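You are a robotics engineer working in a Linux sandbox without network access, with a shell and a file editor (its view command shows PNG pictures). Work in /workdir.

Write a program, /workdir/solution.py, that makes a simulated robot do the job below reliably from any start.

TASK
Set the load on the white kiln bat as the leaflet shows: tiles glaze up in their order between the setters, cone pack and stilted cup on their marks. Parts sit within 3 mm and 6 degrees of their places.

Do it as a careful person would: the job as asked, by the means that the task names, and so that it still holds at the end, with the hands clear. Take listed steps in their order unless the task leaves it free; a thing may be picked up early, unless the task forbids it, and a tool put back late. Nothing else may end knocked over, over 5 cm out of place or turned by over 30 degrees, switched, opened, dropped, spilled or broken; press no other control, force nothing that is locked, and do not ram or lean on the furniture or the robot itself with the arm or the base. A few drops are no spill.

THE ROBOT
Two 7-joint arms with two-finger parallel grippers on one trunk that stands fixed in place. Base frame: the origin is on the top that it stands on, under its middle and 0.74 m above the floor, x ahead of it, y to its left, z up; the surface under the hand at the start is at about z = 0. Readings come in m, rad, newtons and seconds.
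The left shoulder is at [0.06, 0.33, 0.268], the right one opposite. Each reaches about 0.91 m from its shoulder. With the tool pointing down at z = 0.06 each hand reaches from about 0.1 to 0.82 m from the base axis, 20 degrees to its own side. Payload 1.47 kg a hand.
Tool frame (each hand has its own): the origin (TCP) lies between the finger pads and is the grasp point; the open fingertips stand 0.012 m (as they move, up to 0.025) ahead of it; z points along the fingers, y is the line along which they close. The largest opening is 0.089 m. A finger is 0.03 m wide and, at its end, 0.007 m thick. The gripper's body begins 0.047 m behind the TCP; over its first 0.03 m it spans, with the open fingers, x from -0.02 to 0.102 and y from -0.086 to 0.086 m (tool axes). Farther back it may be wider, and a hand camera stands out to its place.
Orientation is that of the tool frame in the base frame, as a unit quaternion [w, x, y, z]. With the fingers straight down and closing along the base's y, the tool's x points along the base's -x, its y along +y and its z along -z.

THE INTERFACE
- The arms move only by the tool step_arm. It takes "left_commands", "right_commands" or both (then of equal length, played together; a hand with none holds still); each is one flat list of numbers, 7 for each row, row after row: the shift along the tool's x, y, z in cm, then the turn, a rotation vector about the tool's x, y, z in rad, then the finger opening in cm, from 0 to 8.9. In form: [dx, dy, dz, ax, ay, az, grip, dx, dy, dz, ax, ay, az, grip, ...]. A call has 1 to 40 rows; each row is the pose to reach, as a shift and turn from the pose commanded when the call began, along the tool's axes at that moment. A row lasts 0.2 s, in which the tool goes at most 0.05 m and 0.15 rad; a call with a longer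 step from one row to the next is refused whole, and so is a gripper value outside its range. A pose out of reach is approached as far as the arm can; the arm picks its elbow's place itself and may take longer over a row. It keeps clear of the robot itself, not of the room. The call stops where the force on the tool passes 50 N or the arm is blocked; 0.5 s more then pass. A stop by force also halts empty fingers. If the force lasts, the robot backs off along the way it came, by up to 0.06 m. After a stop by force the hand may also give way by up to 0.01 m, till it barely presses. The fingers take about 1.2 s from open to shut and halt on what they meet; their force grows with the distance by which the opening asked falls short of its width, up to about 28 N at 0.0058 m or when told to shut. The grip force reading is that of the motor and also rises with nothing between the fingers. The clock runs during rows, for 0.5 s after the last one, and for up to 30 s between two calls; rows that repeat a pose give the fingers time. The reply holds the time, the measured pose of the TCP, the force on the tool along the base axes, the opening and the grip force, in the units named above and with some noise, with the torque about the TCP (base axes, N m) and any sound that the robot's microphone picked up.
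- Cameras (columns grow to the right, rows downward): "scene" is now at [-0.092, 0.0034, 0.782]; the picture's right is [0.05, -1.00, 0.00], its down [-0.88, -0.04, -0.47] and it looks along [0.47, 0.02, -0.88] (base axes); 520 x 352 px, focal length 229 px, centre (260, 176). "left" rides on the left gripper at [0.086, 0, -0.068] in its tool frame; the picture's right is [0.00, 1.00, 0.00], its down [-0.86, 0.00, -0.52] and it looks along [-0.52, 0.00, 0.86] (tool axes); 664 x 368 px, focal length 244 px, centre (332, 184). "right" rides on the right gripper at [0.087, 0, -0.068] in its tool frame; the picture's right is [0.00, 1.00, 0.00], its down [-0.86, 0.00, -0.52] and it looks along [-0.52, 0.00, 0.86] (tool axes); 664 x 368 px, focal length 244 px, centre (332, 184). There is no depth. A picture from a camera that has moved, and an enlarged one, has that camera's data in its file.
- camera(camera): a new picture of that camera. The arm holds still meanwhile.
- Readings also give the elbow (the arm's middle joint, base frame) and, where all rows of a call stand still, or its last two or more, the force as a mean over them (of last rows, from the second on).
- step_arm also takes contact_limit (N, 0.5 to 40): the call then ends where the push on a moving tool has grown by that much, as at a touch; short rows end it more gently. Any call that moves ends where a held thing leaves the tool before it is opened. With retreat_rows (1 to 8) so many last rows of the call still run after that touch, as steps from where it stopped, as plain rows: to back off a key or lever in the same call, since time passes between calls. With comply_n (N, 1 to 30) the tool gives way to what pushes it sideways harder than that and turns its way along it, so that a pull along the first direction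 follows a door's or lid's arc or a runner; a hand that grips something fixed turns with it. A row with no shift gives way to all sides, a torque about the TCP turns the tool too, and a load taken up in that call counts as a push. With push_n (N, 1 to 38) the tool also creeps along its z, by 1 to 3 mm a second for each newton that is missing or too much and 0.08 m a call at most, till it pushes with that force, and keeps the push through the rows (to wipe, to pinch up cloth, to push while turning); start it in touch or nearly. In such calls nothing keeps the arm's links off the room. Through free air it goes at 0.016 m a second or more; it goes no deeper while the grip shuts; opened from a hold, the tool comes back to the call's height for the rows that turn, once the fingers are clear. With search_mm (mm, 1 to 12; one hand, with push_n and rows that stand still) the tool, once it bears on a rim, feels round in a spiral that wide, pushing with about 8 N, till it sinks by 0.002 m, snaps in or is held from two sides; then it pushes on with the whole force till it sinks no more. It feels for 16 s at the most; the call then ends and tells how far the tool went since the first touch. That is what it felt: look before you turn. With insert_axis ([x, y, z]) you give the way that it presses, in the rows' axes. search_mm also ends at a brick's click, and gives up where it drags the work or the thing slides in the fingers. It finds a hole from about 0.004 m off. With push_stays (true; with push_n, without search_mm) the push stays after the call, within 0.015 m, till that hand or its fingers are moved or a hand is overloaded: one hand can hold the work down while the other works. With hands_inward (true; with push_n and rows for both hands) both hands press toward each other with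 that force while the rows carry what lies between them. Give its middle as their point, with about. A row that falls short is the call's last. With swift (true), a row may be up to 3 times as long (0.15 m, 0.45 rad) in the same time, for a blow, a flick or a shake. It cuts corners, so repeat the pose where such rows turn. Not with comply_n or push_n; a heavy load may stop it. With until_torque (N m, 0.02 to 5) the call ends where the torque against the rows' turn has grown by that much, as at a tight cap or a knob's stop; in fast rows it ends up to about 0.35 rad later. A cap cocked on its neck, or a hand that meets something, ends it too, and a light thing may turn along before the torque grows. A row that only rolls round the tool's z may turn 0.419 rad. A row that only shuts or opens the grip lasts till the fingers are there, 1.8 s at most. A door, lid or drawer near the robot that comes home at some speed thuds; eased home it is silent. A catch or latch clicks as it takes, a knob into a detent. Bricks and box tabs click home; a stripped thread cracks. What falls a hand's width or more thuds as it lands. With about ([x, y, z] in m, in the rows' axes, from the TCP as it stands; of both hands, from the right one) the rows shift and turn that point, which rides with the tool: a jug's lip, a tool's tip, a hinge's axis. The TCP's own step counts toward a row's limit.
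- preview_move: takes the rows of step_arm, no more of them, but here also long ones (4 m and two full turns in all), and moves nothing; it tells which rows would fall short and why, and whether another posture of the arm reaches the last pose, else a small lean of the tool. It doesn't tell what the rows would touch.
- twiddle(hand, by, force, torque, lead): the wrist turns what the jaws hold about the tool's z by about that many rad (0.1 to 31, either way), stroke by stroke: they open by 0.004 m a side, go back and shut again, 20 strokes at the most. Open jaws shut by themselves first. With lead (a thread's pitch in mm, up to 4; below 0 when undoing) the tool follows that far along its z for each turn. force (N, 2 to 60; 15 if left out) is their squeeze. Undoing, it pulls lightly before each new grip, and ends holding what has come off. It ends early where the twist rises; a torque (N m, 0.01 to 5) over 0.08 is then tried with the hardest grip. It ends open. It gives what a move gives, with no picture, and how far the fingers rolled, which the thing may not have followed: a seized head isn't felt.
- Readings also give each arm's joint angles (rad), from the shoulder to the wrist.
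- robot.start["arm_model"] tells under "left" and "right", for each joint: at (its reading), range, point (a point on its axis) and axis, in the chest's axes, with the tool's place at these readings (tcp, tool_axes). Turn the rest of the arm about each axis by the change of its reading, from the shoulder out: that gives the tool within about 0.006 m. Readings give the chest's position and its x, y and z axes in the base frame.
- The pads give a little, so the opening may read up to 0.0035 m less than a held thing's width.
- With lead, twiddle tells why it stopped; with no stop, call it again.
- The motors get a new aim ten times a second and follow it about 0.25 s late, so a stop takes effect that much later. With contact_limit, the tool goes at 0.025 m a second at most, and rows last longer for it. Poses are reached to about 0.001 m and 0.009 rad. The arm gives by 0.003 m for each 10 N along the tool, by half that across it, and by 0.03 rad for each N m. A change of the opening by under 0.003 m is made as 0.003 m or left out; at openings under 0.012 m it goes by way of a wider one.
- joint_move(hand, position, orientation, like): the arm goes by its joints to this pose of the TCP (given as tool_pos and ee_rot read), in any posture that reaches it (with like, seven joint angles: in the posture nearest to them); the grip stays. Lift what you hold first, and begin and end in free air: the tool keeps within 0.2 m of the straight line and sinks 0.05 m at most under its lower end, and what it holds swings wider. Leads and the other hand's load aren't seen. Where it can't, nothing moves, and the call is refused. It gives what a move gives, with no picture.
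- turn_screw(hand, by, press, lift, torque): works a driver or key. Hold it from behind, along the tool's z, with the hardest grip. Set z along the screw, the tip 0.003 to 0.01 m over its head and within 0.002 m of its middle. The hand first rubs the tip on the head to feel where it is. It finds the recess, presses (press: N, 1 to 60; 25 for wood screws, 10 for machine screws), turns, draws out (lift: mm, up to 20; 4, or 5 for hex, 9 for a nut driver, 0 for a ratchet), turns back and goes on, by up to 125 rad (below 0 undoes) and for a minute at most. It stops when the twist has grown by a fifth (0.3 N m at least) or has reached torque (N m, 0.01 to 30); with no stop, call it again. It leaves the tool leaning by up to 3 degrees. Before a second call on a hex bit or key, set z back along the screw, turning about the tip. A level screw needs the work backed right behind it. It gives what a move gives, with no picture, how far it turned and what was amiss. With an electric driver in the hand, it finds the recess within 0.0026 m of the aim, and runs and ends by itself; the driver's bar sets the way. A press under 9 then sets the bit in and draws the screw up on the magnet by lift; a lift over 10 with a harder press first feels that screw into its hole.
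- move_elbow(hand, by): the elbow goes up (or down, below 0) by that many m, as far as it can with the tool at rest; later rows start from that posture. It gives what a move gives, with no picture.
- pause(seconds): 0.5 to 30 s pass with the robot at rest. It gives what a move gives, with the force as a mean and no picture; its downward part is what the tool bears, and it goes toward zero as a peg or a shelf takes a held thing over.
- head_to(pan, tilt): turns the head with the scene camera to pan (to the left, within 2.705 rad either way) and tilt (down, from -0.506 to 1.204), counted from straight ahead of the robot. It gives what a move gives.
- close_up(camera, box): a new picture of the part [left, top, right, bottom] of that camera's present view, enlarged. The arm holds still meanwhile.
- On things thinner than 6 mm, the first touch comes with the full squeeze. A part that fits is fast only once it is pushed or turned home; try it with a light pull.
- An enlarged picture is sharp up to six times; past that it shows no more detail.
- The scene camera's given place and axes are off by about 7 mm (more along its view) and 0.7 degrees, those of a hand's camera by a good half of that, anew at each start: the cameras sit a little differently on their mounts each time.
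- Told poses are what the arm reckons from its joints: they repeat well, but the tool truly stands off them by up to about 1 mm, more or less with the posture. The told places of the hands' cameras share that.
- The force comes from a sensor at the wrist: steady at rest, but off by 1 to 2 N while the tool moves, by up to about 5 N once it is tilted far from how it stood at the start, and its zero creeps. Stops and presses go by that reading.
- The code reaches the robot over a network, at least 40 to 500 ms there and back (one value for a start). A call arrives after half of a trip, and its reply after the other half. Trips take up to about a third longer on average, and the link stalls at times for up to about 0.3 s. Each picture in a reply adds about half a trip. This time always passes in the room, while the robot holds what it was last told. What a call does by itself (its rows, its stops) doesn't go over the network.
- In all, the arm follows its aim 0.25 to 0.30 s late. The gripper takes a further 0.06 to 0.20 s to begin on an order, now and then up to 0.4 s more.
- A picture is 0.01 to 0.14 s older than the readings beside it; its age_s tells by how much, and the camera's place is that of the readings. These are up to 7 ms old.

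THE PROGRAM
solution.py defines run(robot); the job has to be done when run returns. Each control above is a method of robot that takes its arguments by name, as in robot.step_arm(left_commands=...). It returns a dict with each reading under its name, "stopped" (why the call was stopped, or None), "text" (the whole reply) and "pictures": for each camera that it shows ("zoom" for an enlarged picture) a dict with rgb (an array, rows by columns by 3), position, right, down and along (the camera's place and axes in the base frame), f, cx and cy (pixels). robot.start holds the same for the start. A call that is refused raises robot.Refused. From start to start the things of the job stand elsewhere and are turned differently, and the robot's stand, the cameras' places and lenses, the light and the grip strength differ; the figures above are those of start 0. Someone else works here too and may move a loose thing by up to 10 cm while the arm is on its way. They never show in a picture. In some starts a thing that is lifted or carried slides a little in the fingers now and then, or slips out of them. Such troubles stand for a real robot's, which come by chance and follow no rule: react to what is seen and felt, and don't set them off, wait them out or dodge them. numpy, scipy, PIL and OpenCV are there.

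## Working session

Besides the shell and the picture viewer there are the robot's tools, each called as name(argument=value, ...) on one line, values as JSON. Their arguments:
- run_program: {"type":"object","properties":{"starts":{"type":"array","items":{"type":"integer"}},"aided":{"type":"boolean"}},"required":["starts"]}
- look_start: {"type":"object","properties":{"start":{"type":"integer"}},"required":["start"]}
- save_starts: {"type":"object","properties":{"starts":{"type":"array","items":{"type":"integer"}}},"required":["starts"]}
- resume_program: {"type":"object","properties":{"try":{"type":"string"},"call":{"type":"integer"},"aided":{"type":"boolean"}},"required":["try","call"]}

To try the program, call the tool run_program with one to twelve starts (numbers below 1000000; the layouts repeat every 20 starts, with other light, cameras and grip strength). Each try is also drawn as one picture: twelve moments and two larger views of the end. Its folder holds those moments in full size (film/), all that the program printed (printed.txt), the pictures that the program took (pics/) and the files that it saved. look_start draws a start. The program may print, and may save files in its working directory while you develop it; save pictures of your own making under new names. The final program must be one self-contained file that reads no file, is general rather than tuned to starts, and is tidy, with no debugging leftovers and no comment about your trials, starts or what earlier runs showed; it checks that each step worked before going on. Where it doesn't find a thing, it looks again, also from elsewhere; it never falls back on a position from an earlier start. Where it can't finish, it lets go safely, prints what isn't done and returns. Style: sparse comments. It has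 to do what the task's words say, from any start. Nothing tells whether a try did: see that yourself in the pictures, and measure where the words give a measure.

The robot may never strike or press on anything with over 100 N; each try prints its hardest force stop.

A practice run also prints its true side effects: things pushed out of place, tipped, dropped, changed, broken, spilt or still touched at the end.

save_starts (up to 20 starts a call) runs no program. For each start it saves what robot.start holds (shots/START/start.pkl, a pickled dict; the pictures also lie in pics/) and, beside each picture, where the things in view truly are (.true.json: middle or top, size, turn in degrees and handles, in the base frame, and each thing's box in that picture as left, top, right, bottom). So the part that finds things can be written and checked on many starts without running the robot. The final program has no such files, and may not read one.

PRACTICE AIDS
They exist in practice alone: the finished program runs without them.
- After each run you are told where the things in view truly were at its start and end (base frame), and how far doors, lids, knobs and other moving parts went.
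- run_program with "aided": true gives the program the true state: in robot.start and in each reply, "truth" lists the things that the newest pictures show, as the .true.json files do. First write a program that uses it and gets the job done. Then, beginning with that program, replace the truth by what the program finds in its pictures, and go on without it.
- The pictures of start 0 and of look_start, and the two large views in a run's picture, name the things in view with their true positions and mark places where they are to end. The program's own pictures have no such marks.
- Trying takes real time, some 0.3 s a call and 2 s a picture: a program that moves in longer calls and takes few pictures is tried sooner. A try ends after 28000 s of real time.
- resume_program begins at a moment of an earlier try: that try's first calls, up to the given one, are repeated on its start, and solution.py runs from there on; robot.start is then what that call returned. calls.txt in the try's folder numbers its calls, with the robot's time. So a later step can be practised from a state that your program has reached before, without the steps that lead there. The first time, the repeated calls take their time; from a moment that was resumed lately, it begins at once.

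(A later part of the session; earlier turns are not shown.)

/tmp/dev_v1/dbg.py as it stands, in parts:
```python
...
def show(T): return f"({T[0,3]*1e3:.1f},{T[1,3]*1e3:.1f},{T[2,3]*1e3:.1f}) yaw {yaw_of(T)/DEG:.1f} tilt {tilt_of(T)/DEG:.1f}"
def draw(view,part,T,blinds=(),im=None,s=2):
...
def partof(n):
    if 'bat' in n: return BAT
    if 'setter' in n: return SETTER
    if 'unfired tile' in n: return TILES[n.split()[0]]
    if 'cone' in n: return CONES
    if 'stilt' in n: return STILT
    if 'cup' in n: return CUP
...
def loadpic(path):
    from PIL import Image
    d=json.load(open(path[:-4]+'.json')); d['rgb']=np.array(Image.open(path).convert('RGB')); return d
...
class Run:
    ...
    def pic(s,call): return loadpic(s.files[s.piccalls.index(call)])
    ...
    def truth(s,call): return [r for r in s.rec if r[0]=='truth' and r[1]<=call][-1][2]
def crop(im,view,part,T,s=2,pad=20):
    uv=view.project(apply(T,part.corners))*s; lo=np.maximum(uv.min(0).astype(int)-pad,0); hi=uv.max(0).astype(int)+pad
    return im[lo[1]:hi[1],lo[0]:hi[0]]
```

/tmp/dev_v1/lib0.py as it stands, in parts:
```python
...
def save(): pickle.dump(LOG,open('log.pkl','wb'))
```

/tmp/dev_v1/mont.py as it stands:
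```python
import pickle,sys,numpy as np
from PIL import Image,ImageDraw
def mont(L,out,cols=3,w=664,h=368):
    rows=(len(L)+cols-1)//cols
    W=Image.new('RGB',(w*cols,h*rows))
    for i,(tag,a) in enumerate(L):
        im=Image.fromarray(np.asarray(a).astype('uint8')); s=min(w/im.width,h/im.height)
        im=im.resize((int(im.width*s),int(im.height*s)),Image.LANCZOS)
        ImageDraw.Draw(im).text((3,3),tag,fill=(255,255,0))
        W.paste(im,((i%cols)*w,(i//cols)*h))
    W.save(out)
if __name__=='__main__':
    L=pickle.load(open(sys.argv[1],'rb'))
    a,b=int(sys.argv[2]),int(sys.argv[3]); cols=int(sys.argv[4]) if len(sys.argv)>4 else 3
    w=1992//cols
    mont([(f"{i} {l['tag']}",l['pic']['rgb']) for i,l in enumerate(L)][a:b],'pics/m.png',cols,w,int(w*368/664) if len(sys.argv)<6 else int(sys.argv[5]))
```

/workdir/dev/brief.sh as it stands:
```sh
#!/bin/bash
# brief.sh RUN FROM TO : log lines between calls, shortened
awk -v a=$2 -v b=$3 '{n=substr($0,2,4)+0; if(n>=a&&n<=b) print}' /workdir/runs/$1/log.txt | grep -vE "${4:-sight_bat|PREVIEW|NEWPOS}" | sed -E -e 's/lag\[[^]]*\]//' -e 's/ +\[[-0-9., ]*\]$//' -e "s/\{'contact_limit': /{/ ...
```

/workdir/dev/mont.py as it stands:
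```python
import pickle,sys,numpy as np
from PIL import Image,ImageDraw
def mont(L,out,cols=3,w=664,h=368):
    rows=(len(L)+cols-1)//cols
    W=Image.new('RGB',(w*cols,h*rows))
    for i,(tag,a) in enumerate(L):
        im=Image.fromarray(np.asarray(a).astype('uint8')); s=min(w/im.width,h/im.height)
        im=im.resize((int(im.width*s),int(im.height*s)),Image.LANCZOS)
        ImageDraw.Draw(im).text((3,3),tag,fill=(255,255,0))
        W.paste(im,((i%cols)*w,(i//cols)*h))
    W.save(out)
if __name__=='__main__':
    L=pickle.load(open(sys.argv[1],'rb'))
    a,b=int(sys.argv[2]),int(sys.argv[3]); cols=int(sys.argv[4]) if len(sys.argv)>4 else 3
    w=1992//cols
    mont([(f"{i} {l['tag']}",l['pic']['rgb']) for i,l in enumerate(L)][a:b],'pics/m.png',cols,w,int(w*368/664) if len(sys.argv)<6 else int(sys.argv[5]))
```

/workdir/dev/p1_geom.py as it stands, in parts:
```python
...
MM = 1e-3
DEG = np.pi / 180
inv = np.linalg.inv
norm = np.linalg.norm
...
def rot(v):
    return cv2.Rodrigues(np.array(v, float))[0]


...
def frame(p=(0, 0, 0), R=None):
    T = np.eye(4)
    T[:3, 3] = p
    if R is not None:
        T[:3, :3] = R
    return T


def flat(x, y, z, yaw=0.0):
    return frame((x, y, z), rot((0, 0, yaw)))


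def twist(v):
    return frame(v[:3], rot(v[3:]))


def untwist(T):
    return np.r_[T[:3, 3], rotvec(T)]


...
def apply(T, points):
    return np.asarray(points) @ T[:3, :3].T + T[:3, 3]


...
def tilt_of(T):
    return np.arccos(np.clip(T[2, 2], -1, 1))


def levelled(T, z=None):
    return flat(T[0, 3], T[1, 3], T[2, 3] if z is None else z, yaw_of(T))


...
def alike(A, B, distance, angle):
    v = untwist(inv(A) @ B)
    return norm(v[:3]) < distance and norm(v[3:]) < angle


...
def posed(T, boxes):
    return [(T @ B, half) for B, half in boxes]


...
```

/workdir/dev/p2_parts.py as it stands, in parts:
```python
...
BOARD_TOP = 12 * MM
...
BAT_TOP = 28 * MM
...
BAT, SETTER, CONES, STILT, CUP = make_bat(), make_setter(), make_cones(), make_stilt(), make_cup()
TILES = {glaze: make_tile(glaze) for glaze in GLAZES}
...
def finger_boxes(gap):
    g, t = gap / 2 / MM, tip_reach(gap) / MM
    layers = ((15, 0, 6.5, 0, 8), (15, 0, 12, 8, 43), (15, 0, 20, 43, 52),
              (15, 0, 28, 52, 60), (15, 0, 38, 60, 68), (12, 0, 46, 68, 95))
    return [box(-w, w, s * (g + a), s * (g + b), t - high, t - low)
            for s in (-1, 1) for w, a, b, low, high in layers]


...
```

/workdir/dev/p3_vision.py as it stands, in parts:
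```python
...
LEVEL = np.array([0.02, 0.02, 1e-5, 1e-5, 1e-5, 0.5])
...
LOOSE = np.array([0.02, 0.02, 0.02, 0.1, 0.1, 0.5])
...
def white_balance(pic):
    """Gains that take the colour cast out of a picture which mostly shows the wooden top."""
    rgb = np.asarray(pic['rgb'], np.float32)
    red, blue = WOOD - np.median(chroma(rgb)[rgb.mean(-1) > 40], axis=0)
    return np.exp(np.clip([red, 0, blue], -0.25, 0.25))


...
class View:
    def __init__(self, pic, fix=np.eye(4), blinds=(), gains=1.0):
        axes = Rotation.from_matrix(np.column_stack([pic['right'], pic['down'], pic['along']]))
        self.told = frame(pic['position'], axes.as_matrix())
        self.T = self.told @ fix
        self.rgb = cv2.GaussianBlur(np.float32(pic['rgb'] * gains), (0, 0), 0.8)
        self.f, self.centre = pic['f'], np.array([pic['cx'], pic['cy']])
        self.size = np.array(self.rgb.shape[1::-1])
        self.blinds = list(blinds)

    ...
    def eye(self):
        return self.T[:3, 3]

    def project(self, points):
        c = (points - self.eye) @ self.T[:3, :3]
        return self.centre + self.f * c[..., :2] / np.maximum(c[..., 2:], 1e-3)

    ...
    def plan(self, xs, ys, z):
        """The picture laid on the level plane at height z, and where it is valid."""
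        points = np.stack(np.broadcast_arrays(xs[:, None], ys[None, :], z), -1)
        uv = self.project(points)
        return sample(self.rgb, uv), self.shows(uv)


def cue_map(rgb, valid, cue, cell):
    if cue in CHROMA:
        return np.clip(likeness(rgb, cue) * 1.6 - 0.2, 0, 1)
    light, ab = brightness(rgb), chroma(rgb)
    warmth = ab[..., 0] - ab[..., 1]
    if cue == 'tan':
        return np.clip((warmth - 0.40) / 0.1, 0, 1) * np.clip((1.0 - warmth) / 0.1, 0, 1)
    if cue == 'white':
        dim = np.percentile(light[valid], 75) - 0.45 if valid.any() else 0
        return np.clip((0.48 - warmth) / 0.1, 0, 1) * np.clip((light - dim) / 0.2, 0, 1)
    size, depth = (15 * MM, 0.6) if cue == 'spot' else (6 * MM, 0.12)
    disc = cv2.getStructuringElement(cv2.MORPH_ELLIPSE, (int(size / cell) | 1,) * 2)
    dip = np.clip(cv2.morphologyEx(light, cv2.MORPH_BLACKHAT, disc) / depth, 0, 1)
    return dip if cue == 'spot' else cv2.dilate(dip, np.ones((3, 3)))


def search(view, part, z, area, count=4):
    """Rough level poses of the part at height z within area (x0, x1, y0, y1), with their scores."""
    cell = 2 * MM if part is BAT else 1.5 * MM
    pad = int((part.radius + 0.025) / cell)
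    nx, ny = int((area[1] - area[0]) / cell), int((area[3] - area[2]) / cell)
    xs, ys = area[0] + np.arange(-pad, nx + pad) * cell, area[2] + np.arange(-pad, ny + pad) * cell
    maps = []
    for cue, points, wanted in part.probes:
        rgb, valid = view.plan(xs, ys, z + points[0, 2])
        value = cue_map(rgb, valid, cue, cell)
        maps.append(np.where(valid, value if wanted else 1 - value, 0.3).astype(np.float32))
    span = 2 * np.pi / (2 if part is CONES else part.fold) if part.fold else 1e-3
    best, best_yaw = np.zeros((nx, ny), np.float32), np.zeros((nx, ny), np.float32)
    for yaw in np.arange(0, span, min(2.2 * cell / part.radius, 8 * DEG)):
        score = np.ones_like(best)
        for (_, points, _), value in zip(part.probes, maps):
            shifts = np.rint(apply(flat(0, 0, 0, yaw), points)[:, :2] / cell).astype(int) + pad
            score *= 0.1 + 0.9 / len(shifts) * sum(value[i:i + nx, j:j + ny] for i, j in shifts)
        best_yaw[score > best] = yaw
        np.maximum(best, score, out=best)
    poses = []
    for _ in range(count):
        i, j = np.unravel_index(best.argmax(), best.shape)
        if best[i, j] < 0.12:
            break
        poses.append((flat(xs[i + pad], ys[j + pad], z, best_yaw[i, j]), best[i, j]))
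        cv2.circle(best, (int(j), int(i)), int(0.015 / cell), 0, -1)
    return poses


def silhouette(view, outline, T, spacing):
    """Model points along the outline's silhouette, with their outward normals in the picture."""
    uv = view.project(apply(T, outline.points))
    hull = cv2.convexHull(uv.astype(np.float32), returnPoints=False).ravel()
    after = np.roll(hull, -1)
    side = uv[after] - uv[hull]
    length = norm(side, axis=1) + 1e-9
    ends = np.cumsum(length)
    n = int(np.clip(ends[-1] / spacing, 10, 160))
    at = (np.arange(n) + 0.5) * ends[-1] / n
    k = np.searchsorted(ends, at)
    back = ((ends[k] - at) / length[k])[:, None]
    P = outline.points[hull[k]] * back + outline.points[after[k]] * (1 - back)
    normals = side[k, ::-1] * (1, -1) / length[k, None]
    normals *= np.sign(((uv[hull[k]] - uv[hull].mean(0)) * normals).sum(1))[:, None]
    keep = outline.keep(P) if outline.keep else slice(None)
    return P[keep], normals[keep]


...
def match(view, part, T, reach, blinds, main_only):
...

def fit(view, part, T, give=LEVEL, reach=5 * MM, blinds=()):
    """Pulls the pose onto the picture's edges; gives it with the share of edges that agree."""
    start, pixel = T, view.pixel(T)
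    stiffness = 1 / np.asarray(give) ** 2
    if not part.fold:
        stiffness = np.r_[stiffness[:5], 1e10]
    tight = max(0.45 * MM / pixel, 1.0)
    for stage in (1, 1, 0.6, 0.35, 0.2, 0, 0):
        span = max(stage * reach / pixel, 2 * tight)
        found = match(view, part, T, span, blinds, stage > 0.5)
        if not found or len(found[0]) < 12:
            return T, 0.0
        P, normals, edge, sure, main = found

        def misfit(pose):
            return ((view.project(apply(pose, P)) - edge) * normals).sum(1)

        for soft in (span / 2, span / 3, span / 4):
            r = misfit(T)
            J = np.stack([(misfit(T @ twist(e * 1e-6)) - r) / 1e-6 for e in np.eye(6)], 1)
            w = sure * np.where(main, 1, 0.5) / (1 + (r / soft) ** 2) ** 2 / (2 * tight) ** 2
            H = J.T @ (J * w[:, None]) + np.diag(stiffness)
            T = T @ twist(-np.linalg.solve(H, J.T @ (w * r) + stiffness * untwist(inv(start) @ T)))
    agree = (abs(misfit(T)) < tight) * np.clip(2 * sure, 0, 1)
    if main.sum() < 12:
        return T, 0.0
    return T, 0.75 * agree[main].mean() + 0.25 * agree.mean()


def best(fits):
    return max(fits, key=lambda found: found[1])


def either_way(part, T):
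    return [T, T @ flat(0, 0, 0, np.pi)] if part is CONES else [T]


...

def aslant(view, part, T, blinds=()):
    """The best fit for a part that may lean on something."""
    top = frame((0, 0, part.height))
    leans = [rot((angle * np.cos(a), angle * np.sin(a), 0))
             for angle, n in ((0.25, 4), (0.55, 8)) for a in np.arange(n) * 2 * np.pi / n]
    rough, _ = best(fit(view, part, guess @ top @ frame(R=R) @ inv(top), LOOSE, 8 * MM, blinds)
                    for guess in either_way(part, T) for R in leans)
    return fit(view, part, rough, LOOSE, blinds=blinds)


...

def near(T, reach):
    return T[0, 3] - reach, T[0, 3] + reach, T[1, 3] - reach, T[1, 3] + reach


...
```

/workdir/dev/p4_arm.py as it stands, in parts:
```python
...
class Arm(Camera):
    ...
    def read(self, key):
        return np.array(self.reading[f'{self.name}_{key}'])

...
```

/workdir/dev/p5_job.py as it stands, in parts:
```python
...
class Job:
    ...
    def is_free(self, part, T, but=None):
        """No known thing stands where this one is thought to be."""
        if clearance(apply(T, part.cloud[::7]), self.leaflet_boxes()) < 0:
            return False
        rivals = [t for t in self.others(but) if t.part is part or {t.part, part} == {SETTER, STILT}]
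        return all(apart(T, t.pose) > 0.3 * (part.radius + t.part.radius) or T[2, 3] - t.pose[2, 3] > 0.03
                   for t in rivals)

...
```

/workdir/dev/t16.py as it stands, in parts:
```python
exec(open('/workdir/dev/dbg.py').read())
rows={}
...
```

View /tmp/o.png

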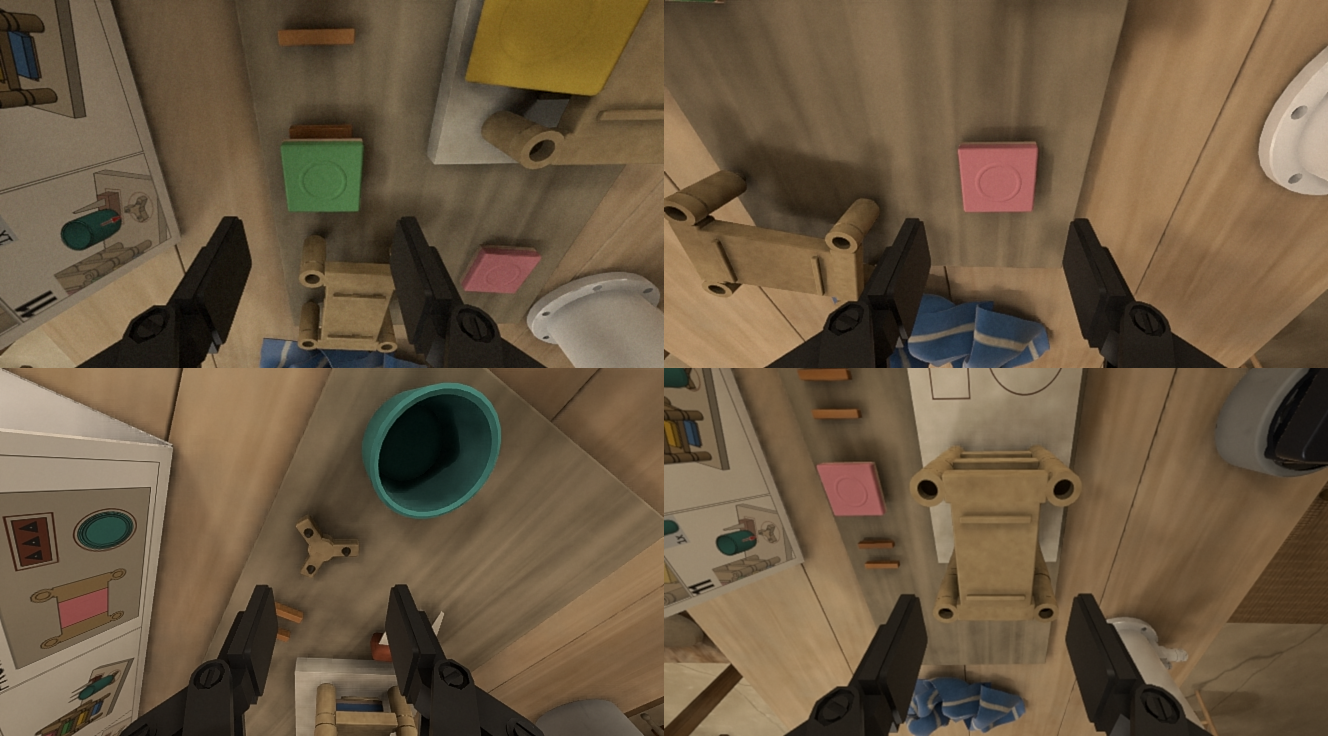

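```bash
cd /workdir; dev/brief.sh 017_start1 183 204 'PREVIEW|NEWPOS|sight_bat' 140 | head -36; echo; dev/brief.sh 017_start9 150 178 'PREVIEW|NEWPOS|sight_bat' 175 | head -44
```

```text
183 l 8r->(373.5,169.9,135.7 y-84.3 t0.3)  gap56.0    
183 > attempt yellow tile step
183 > hunt (373.6,169.9,50.8 y-84.5)
184 l 11r->(388.0,196.2,170.0 y-118.7)  gap56.0    
185 < hunt  [setter(260.6,-219.8,18.0 y101.3) setter(335.7,281.2,18.0 y-90.0) cone pack(422.3,-167.1,12.0 y-83.1) stilt(349.9,-175.0,12.0 y3
185 > approach yellow tile(283.3,78.0,32.8 y3.8 t30.9) (244.1,75.9,64.0 y-83.7)
185 > detour yellow tile(283.3,78.0,32.8 y3.8 t30.9) (244.1,75.9,64.0 y-83.7)
185 < detour [green tile(374.0,169.6,20.0 y5.3) (335.1,282.7,12.0 y0.0)]  
185 > approach green tile(374.0,169.6,20.0 y5.3) (335.1,282.7,12.0 y0.0)
187 l 11r->(374.0,169.6,104.6 y-84.7)  gap65.9    
189 < measure  green tile(373.6,169.7,20.0 y5.4)q0.96,0.96,0.96,0.50,0.47 TRUE[374, 169, 26] y-84.0 t0 
189 < approach plan(left c0.5 G(0.0,0.0,24.6 y0.0) o[66. 66.] -90->-90)  
190 l 18r->(373.6,169.7,44.6 y-84.6)  gap65.9  {5}
191 l 2r->(373.8,169.7,44.9 y-84.7 t0.3)  gap49.9    
193 l 6r->(373.8,169.7,65.0 y-84.7 t0.3)  gap49.9    
193 < pick  q0.96,0.97 grip[0.1, 0.0, -0.4, -0.1, -0.2, 0.0] bias[0.3, -0.0, 0.2, 0.0, -0.5, 0.0] 
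194 l 16r->(335.0,282.7,72.0 y-90.0 t0.3)  gap49.9 
195 < regauge  q0.93,0.93 free[0.2, -0.1, -0.0, 0.0, 0.0, -0.1] used[0.0, -0.1, -0.2, -0.0, 0.0, -0.1](336.9,281.6,53.4 y-89.7) TRUE[338, 28
196 l 9r->(335.2,282.7,49.2 y-89.9 t0.3)  gap49.9  {4} STOP row 3 (left hand): the force on the tool changed by as much as was asked; the c
197 l 27r->(335.2,282.7,31.2 y-89.9 t0.3)  gap49.9  {3} STOP row 3 (left hand): the force on the tool changed by as much as was asked; the c
197 < lower False  
198 l 6r->(335.6,281.7,98.7 y-89.7 t0.3)  gap49.9    
199 l 9r->(335.2,282.7,72.2 y-89.9 t0.3)  gap49.9    
200 < regauge  q0.93,0.93 free[0.3, 0.1, 0.5, 0.0, 0.2, -0.1] used[0.0, 0.1, 0.4, -0.0, 0.0, -0.2](337.0,282.4,53.6 y-90.4 t0.1) TRUE[337, 2
201 l 9r->(335.1,282.7,48.8 y-89.8 t0.3)  gap49.9  {4} STOP row 3 (left hand): the force on the tool changed by as much as was asked; the c
202 l 27r->(335.1,282.7,30.8 y-89.8 t0.3)  gap49.9  {3} STOP row 3 (left hand): the force on the tool changed by as much as was asked; the c
202 < lower False  
203 l 6r->(335.8,282.9,98.5 y-90.2 t0.3)  gap49.9    
204 l 9r->(335.1,282.7,71.8 y-89.8 t0.3)  gap49.9    

151 l 8r->(344.5,202.0,260.0 y-121.4)  gap56.6    
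153 l 20r->(350.7,574.8,320.0 y-51.6)  gap56.6 
157 l 19r->(300.9,259.2,240.0 y-114.9)  gap56.6 
159 l 21r->(315.8,-156.3,240.0 y-157.1)  gap56.6 
161 l 11r->(312.6,49.5,240.0 y-144.2)  gap56.6    
163 l 12r->(407.4,260.5,240.0 y-107.8)  gap56.6    
165 l 20r->(381.4,-143.2,240.0 y-55.8)  gap56.6 
167 l 16r->(418.7,53.9,240.0 y-133.1)  gap56.6 
169 l 26r->(350.7,574.8,320.0 y-51.6)  gap56.6 
171 r 43r->(200.6,203.0,240.0 y75.2)  gap65.9 
174 r 43r->(350.7,-574.8,320.0 y51.6)  gap65.9 
175 l 39r->(237.2,-160.3,240.0 y-165.1)  gap56.6 
177 l 11r->(235.5,44.5,240.0 y-155.2)  gap56.6    
178 < hunt  [setter(251.2,-209.0,18.0 y97.1) green tile(399.3,158.1,12.0 y2.9) pink tile(398.5,75.2,12.0 y2.0) cone pack(416.1,-168.1,12.0 y-87.9) stilt(343.3,-170.6,12.0 y32.
178 > approach setter(251.2,-209.0,18.0 y97.1) (256.2,86.9,64.0 y-87.9)
```

```bash
cd /workdir; rm -rf /tmp/dev_v2; cp -r dev /tmp/dev_v2; cp -r dev /workdir/dev_v2_backup; python3 - <<'E'
s=open('dev/p3_vision.py').read()
a=s.index('def search(view'); b=s.index('def silhouette(')
s=s[:a]+'''def score_maps(views, part, stances, area, cell):
    """For each stance, how well the pictures show the part when it is shifted over the area (x0, x1, y0, y1)."""
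    pad = int((np.hypot(part.radius, part.height / 2) + 0.025) / cell)
    nx, ny = int((area[1] - area[0]) / cell), int((area[3] - area[2]) / cell)
    xs, ys = area[0] + np.arange(-pad, nx + pad) * cell, area[2] + np.arange(-pad, ny + pad) * cell

    @functools.lru_cache(None)
    def layer(cue, wanted, level):
        total = count = 0
        for view in views:
            rgb, valid = view.plan(xs, ys, level * cell)
            value = cue_map(rgb, valid, cue, cell)
            total, count = total + valid * (value if wanted else 1 - value), count + valid
        return np.float32(np.where(count, total / np.maximum(count, 1), 0.3))

    for T in stances:
        score = 1
        for cue, points, wanted in part.probes:
            cells = np.rint(apply(T, points) / cell).astype(int) + (pad, pad, 0)
            score *= 0.1 + 0.9 / len(cells) * sum(layer(cue, wanted, k)[i:i + nx, j:j + ny] for i, j, k in cells)
        yield score


def search(view, part, z, area, count=4):
    """Rough level poses of the part at height z within the area, with their scores."""
    cell = 2 * MM if part is BAT else 1.5 * MM
    span = 2 * np.pi / (2 if part is CONES else part.fold) if part.fold else 1e-3
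    yaws = np.arange(0, span, min(2.2 * cell / part.radius, 8 * DEG))
    top = top_yaw = np.float32(0)
    for yaw, score in zip(yaws, score_maps([view], part, [flat(0, 0, z, yaw) for yaw in yaws], area, cell)):
        top, top_yaw = np.maximum(top, score), np.where(score > top, yaw, top_yaw)
    poses = []
    for _ in range(count):
        i, j = np.unravel_index(top.argmax(), top.shape)
        if top[i, j] < 0.12:
            break
        poses.append((flat(area[0] + i * cell, area[2] + j * cell, z, top_yaw[i, j]), top[i, j]))
        cv2.circle(top, (int(j), int(i)), int(0.015 / cell), 0, -1)
    return poses


def search_tumbled(views, part, area, floors):
    """Rough poses of a part that leans or lies on one of the floors, the likeliest first."""
    cell, step = 2 * MM, np.clip(10 * MM / part.radius, 10 * DEG, 15 * DEG)
    span = 2 * np.pi / (part.fold or 100)
    stances = []
    for tilt in np.arange(90 * DEG, 5 * DEG, -step):
        for side in np.arange(0, span, np.pi / (8 if part is SETTER else 4)):
            R = rot((tilt * np.cos(side), tilt * np.sin(side), 0))
            P = part.cloud @ R.T
            lying = frame((*-P[:, :2].mean(0), -P[:, 2].min()), R)
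            stances += [flat(0, 0, z, yaw) @ lying for z in floors for yaw in np.arange(0, 2 * np.pi, step / 1.5)]
    found = []
    for T, score in zip(stances, score_maps(views, part, stances, area, cell)):
        i, j = np.unravel_index(score.argmax(), score.shape)
        found.append((frame((area[0] + i * cell, area[2] + j * cell, 0)) @ T, score[i, j]))
    return [T for T, score in sorted(found, key=lambda pair: -pair[1]) if score > 0.12]


'''+s[b:]
a=s.index('def fit(view'); b=s.index('def best(')
s=s[:a]+'''def fit(view, part, T, give=LEVEL, reach=5 * MM, blinds=(), more_views=()):
    """Pulls the pose onto the picture's edges; gives it with the share of edges that agree."""
    start, pixel = T, view.pixel(T)
    stiffness = 1 / np.asarray(give) ** 2
    if not part.fold:
        stiffness = np.r_[stiffness[:5], 1e10]
    tight = max(0.45 * MM / pixel, 1.4 if more_views else 1.0)
    for stage in (1, 1, 0.6, 0.35, 0.2, 0, 0):
        span = max(stage * reach / pixel, 2 * tight)
        found = [(v, match(v, part, T, span, blinds, stage > 0.5)) for v in (view, *more_views)]
        found = [(v, *columns) for v, columns in found if columns]
        if sum(len(P) for _, P, *_ in found) < 12:
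            return T, 0.0
        sure, main = (np.concatenate([columns[k] for columns in found]) for k in (4, 5))

        def misfit(pose):
            return np.concatenate([((v.project(apply(pose, P)) - edge) * normals).sum(1)
                                   for v, P, normals, edge, _, _ in found])

        for soft in (span / 2, span / 3, span / 4):
            r = misfit(T)
            J = np.stack([(misfit(T @ twist(e * 1e-6)) - r) / 1e-6 for e in np.eye(6)], 1)
            w = sure * np.where(main, 1, 0.5) / (1 + (r / soft) ** 2) ** 2 / (2 * tight) ** 2
            H = J.T @ (J * w[:, None]) + np.diag(stiffness)
            T = T @ twist(-np.linalg.solve(H, J.T @ (w * r) + stiffness * untwist(inv(start) @ T)))
    agree = (abs(misfit(T)) < tight) * np.clip(2 * sure, 0, 1)
    if main.sum() < 12:
        return T, 0.0
    return T, 0.75 * agree[main].mean() + 0.25 * agree.mean()


'''+s[b:]
a=s.index('def aslant('); b=s.index('def near(')
s=s[:a]+'''def detect_tumbled(views, part, area, floors, blinds, is_free):
    """The pose that fits all the pictures best, however the part lies, and its sureness."""
    def refine(T):
        return fit(views[0], part, T, LOOSE, 8 * MM, blinds, views[1:])

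    guesses = []
    for T in search_tumbled(views, part, area, floors)[:600]:
        if len(guesses) < 30 and not any(alike(T, G, 10 * MM, 20 * DEG) for G in guesses) and is_free(T):
            guesses.append(T)
    fits = sorted(map(refine, guesses), key=lambda pair: -pair[1])
    fits = [refine(guess) for T, _ in fits[:4] for guess in either_way(part, T)]
    return best([(None, 0)] + [(T, sure) for T, sure in fits if is_free(T)])


def settle(view, part, T, heights, blinds=()):
    """The pose lying level at one of the heights, unless a free pose fits clearly better."""
    free, agreed = best(fit(view, part, guess, LOOSE, blinds=blinds) for guess in either_way(part, T))
    likely = [z for z in heights if abs(z - free[2, 3]) < 10 * MM or abs(z - T[2, 3]) < MM]
    fits = [fit(view, part, levelled(free, z), blinds=blinds) for z in likely]
    if tilt_of(free) > 2.5 * DEG or all(abs(z - free[2, 3]) > 2 * MM for z in likely):
        fits.append((free, agreed - 0.08))
    return best(fits)


'''+s[b:]
open('dev/p3_vision.py','w').write(s)
E
cat > dev/t17.py <<'E'
exec(open('/workdir/dev/dbg.py').read())
from PIL import Image
def views_of(R,calls):
    out=[]
    for c in calls:
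        p=R.pic(c); f=R.files[R.piccalls.index(c)]
        name='left' if 'left' in f else 'right'
        fx=None
        for r in R.fits:
            if r[1]>26 and r[1] in R.piccalls and name in R.files[R.piccalls.index(r[1])]:
                fx=inv(View(R.pic(r[1])).told)@r[3]; break
        v=View(p,fx,gains=white_balance(loadpic(R.d+f'/pics/000_{name}.png')))
        mount=frame((0.086,0,-0.068),np.array([[0,-.857,-.515],[1,0,0],[0,-.515,.857]]))
        v.blinds=posed(v.told@inv(mount),finger_boxes(0.056)); out.append(v)
    return out
def case(run,calls,part,spot,setters=()):
    R=Run(run); vs=views_of(R,calls); t0=time.time()
    bl=[b for T in setters for b in posed(T,SETTER.boxes)]
    T,q=detect_tumbled(vs,part,near(frame(spot),.15),(BOARD_TOP,BAT_TOP),bl,lambda T:True)
    tr=[t for t in R.truth(calls[0]) if partof(t['name']) is part]
    c=apply(T,part.bounds[0][:3,3]) if T is not None else np.zeros(3)
    tr=min(tr,key=lambda t:norm(t['centre']-c))
    print(run,part.name,T is not None and show(T),'centre',c*1e3,'q',round(q,2),'true',tr['centre'],tr['tilt'],f'{time.time()-t0:.1f}s')
    ims=[crop(draw(v,part,T,bl),v,part,T) for v in vs] if T is not None else []
    return [cv2.resize(i,(260,220)) for i in ims if i.size]
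if __name__=='__main__':
    for run,a,b in (('017_start1',118,130),('017_start5',106,125),('017_start9',145,178),('017_start9',540,570),('017_start14',312,325)):
        R=Run(run); print(run,[(c,np.round(R.pic(c)['position']*1e3 if 0 else np.array(R.pic(c)['position'])*1e3).astype(int).tolist()) for c in R.piccalls if a<=c<=b and 'zoom' not in R.files[R.piccalls.index(c)]])
E
python3 dev/t17.py
```

```text
017_start1 [(119, [-93, -4, 781]), (123, [320, 38, 237]), (126, [377, 166, 163])]
017_start5 [(107, [-90, 17, 786]), (111, [326, 105, 238]), (113, [325, 105, 328]), (120, [445, 76, 170])]
017_start9 [(146, [-94, -1, 780]), (150, [298, 129, 242]), (152, [299, 129, 328]), (158, [264, 181, 307]), (160, [235, -190, 308]), (162, [242, 0, 307]), (164, [381, 178, 309]), (166, [430, -216, 306]), (168, [358, -8, 308]), (172, [223, 286, 307]), (176, [157, -184, 309]), (178, [156, 9, 307])]
017_start9 [(541, [-94, -1, 780]), (546, [322, 152, 264]), (548, [324, 151, 326]), (555, [265, 180, 308]), (557, [234, -189, 307]), (559, [242, -1, 308]), (561, [382, 178, 308]), (563, [430, -216, 308]), (565, [359, -10, 306]), (569, [224, 286, 307])]
017_start14 [(313, [-91, 18, 785]), (317, [430, -10, 297]), (320, [450, -125, 164])]
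```

```bash
cd /workdir; cat > /tmp/a.py <<'E'
__name__='x'
exec(open('/workdir/dev/t17.py').read())
S=lambda x,y,z,a:flat(x*MM,y*MM,z*MM,a*DEG)
rows=[case('017_start1',(123,126),TILES['yellow'],(.27,.067,.08),[S(244,76,28,-84)]),
case('017_start5',(111,113,120),TILES['yellow'],(.355,.152,.08),[S(310,185,28,-92)]),
case('017_start9',(150,158,164),SETTER,(.329,.176,.09),[S(257,85,28,92)]),
case('017_start9',(546,555,561),SETTER,(.272,.174,.11),[S(257,85,28,92),S(257,85,64,92)]),
case('017_start14',(317,320),CONES,(.39,.03,.15))]
o=np.zeros((440,260*8,3),'uint8'); k=0
for r in rows:
    for i in r: o[k//7*220:k//7*220+220,k%7*260:k%7*260+260]=i; k+=1
Image.fromarray(o[:,:260*7]).resize((1400,338)).save('/tmp/o.png')
E
python3 /tmp/a.py
```

```text
017_start1 yellow tile (283.6,74.2,46.4) yaw 96.3 tilt 50.8 centre [288.21  74.75  50.24] q 0.98 true [0.288, 0.075, 0.05] 50 2.1s
017_start5 yellow tile (360.8,152.8,49.2) yaw 91.3 tilt 61.8 centre [366.07 152.92  52.  ] q 0.97 true [0.366, 0.153, 0.052] 62 2.9s
017_start9 setter (323.4,164.3,54.1) yaw 73.0 tilt 47.7 centre [335.62 163.56  65.19] q 0.59 true [0.34, 0.171, 0.056] 45 8.3s
017_start9 setter (233.7,82.6,47.8) yaw -84.4 tilt 63.3 centre [219.    81.79  55.18] q 0.58 true [0.257, 0.086, 0.045] 0 10.0s
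017_start14 cone pack (327.0,-28.2,21.9) yaw -161.4 tilt 86.3 centre [317.79  -0.76  23.78] q 0.72 true [0.332, -0.04, 0.023] 90 2.8s
```

View /tmp/o.png

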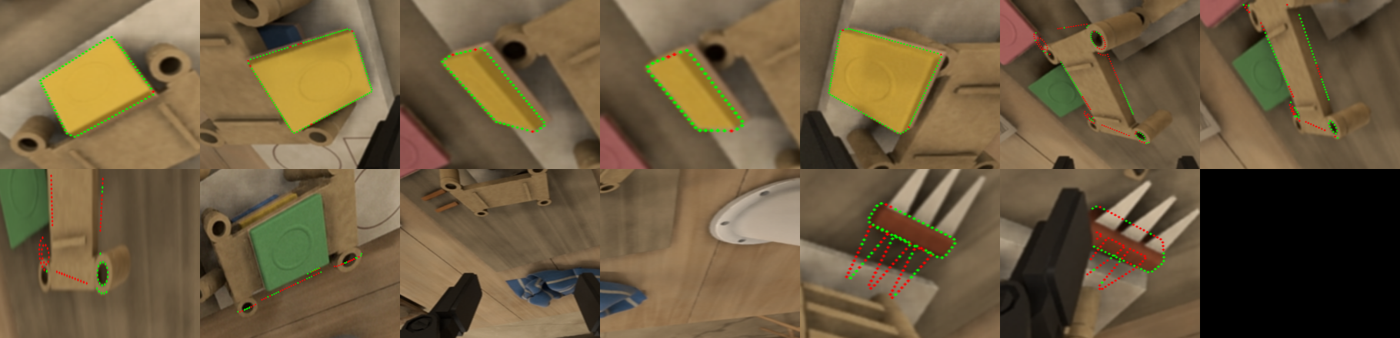

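```bash
cd /workdir; cat > /tmp/a.py <<'E'
__name__='x'
exec(open('/workdir/dev/t17.py').read())
R=Run('017_start9'); ims=[]
for calls,c in (((150,158,164),(.34,.171,.056)),((546,555,561),(.295,.172,.055))):
    row=[]
    for v in views_of(R,calls):
        u=v.project(np.array(c)).astype(int); im=np.pad(v.rgb,((150,150),(150,150),(0,0)))[u[1]+50:u[1]+250,u[0]+50:u[0]+250]
        row.append(cv2.resize(np.clip(im,0,255).astype('uint8'),(330,330)))
    ims.append(np.hstack(row))
Image.fromarray(np.vstack(ims)).save('/tmp/o.png')
E
python3 /tmp/a.py
```

```text
(no output)
```

View /tmp/o.png

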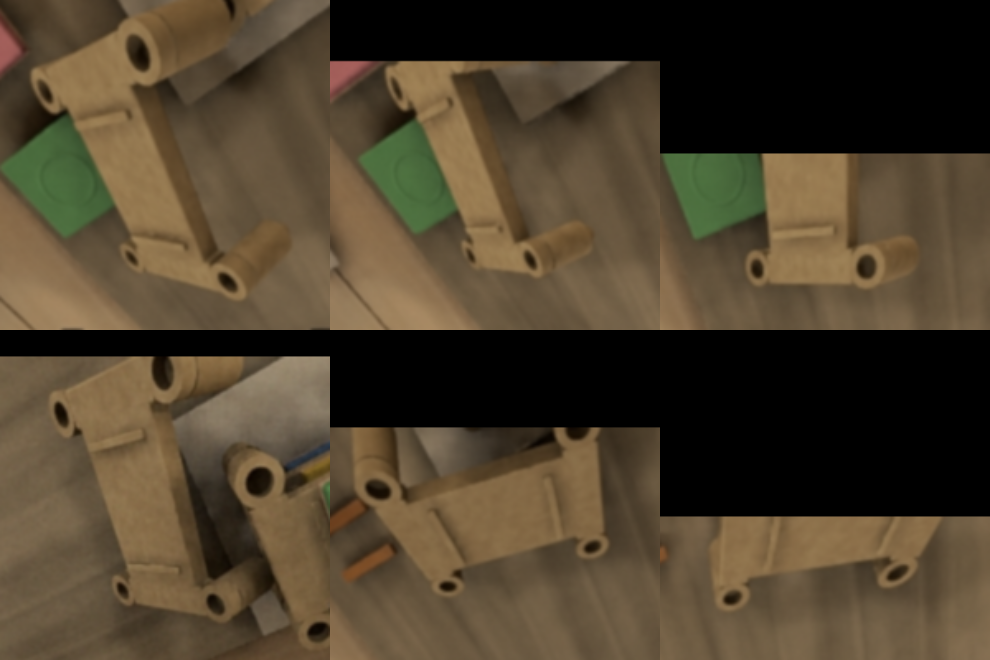

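```bash
cd /workdir; python3 - <<'E'
def sub(f,a,b):
    s=open(f).read(); assert s.count(a)==1,(f,a,s.count(a)); open(f,'w').write(s.replace(a,b))
f='dev/p3_vision.py'
sub(f,"def score_maps(views, part, stances, area, cell):","def score_maps(views, part, stances, area, cell, slack=0):")
sub(f,'''            value = cue_map(rgb, valid, cue, cell)
            total''','''            value = cue_map(rgb, valid, cue, cell)
            if slack and cue == 'spot' and wanted:
                value = cv2.GaussianBlur(cv2.dilate(value, disc(2 * slack / cell)), (0, 0), 1)
            total''')
sub(f,'''    disc = cv2.getStructuringElement(cv2.MORPH_ELLIPSE, (int(size / cell) | 1,) * 2)
    dip = np.clip(cv2.morphologyEx(light, cv2.MORPH_BLACKHAT, disc) / depth, 0, 1)''','''    dip = np.clip(cv2.morphologyEx(light, cv2.MORPH_BLACKHAT, disc(size / cell)) / depth, 0, 1)''')
sub(f,'''def cue_map(''','''def disc(size):
    return cv2.getStructuringElement(cv2.MORPH_ELLIPSE, (int(size) | 1,) * 2)


def cue_map(''')
sub(f,"score_maps(views, part, stances, area, cell)):","score_maps(views, part, stances, area, cell, part.radius / 16)):")
sub(f,'''    fits = [refine(guess) for T, _ in fits[:4] for guess in either_way(part, T)]
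''','''    flips = [np.eye(4)]
    if part in (CONES, CUP):
        flips.append(frame((0, 0, (16 if part is CONES else 48) * MM), rot((np.pi, 0, 0))))
    fits = [refine(guess) for T, _ in fits[:4] for flip in flips for guess in either_way(part, T @ flip)]
''')
E
cat > /tmp/a.py <<'E'
__name__='x'
exec(open('/workdir/dev/t17.py').read())
S=lambda x,y,z,a:flat(x*MM,y*MM,z*MM,a*DEG)
rows=[
case('017_start9',(150,158,164),SETTER,(.329,.176,.09),[S(257,85,28,92)]),
case('017_start9',(546,555,561),SETTER,(.272,.174,.11),[S(257,85,28,92),S(257,85,64,92)]),
case('017_start14',(317,320),CONES,(.39,.03,.15))]
o=np.zeros((440,260*4,3),'uint8'); k=0
for r in rows:
    for i in r: o[k//4*220:k//4*220+220,k%4*260:k%4*260+260]=i; k+=1
Image.fromarray(o).save('/tmp/o.png')
E
python3 /tmp/a.py
```

```text
017_start9 setter (328.7,172.3,44.5) yaw 78.4 tilt 44.5 centre [340.06 170.07  56.26] q 0.96 true [0.34, 0.171, 0.056] 45 9.4s
017_start9 setter (292.6,160.1,44.6) yaw 169.5 tilt 44.1 centre [294.6  171.38  56.44] q 0.97 true [0.295, 0.172, 0.055] 44 10.1s
017_start14 cone pack (322.1,-13.0,23.0) yaw -161.0 tilt 92.3 centre [331.56 -40.44  21.89] q 0.94 true [0.332, -0.04, 0.023] 90 2.7s
```

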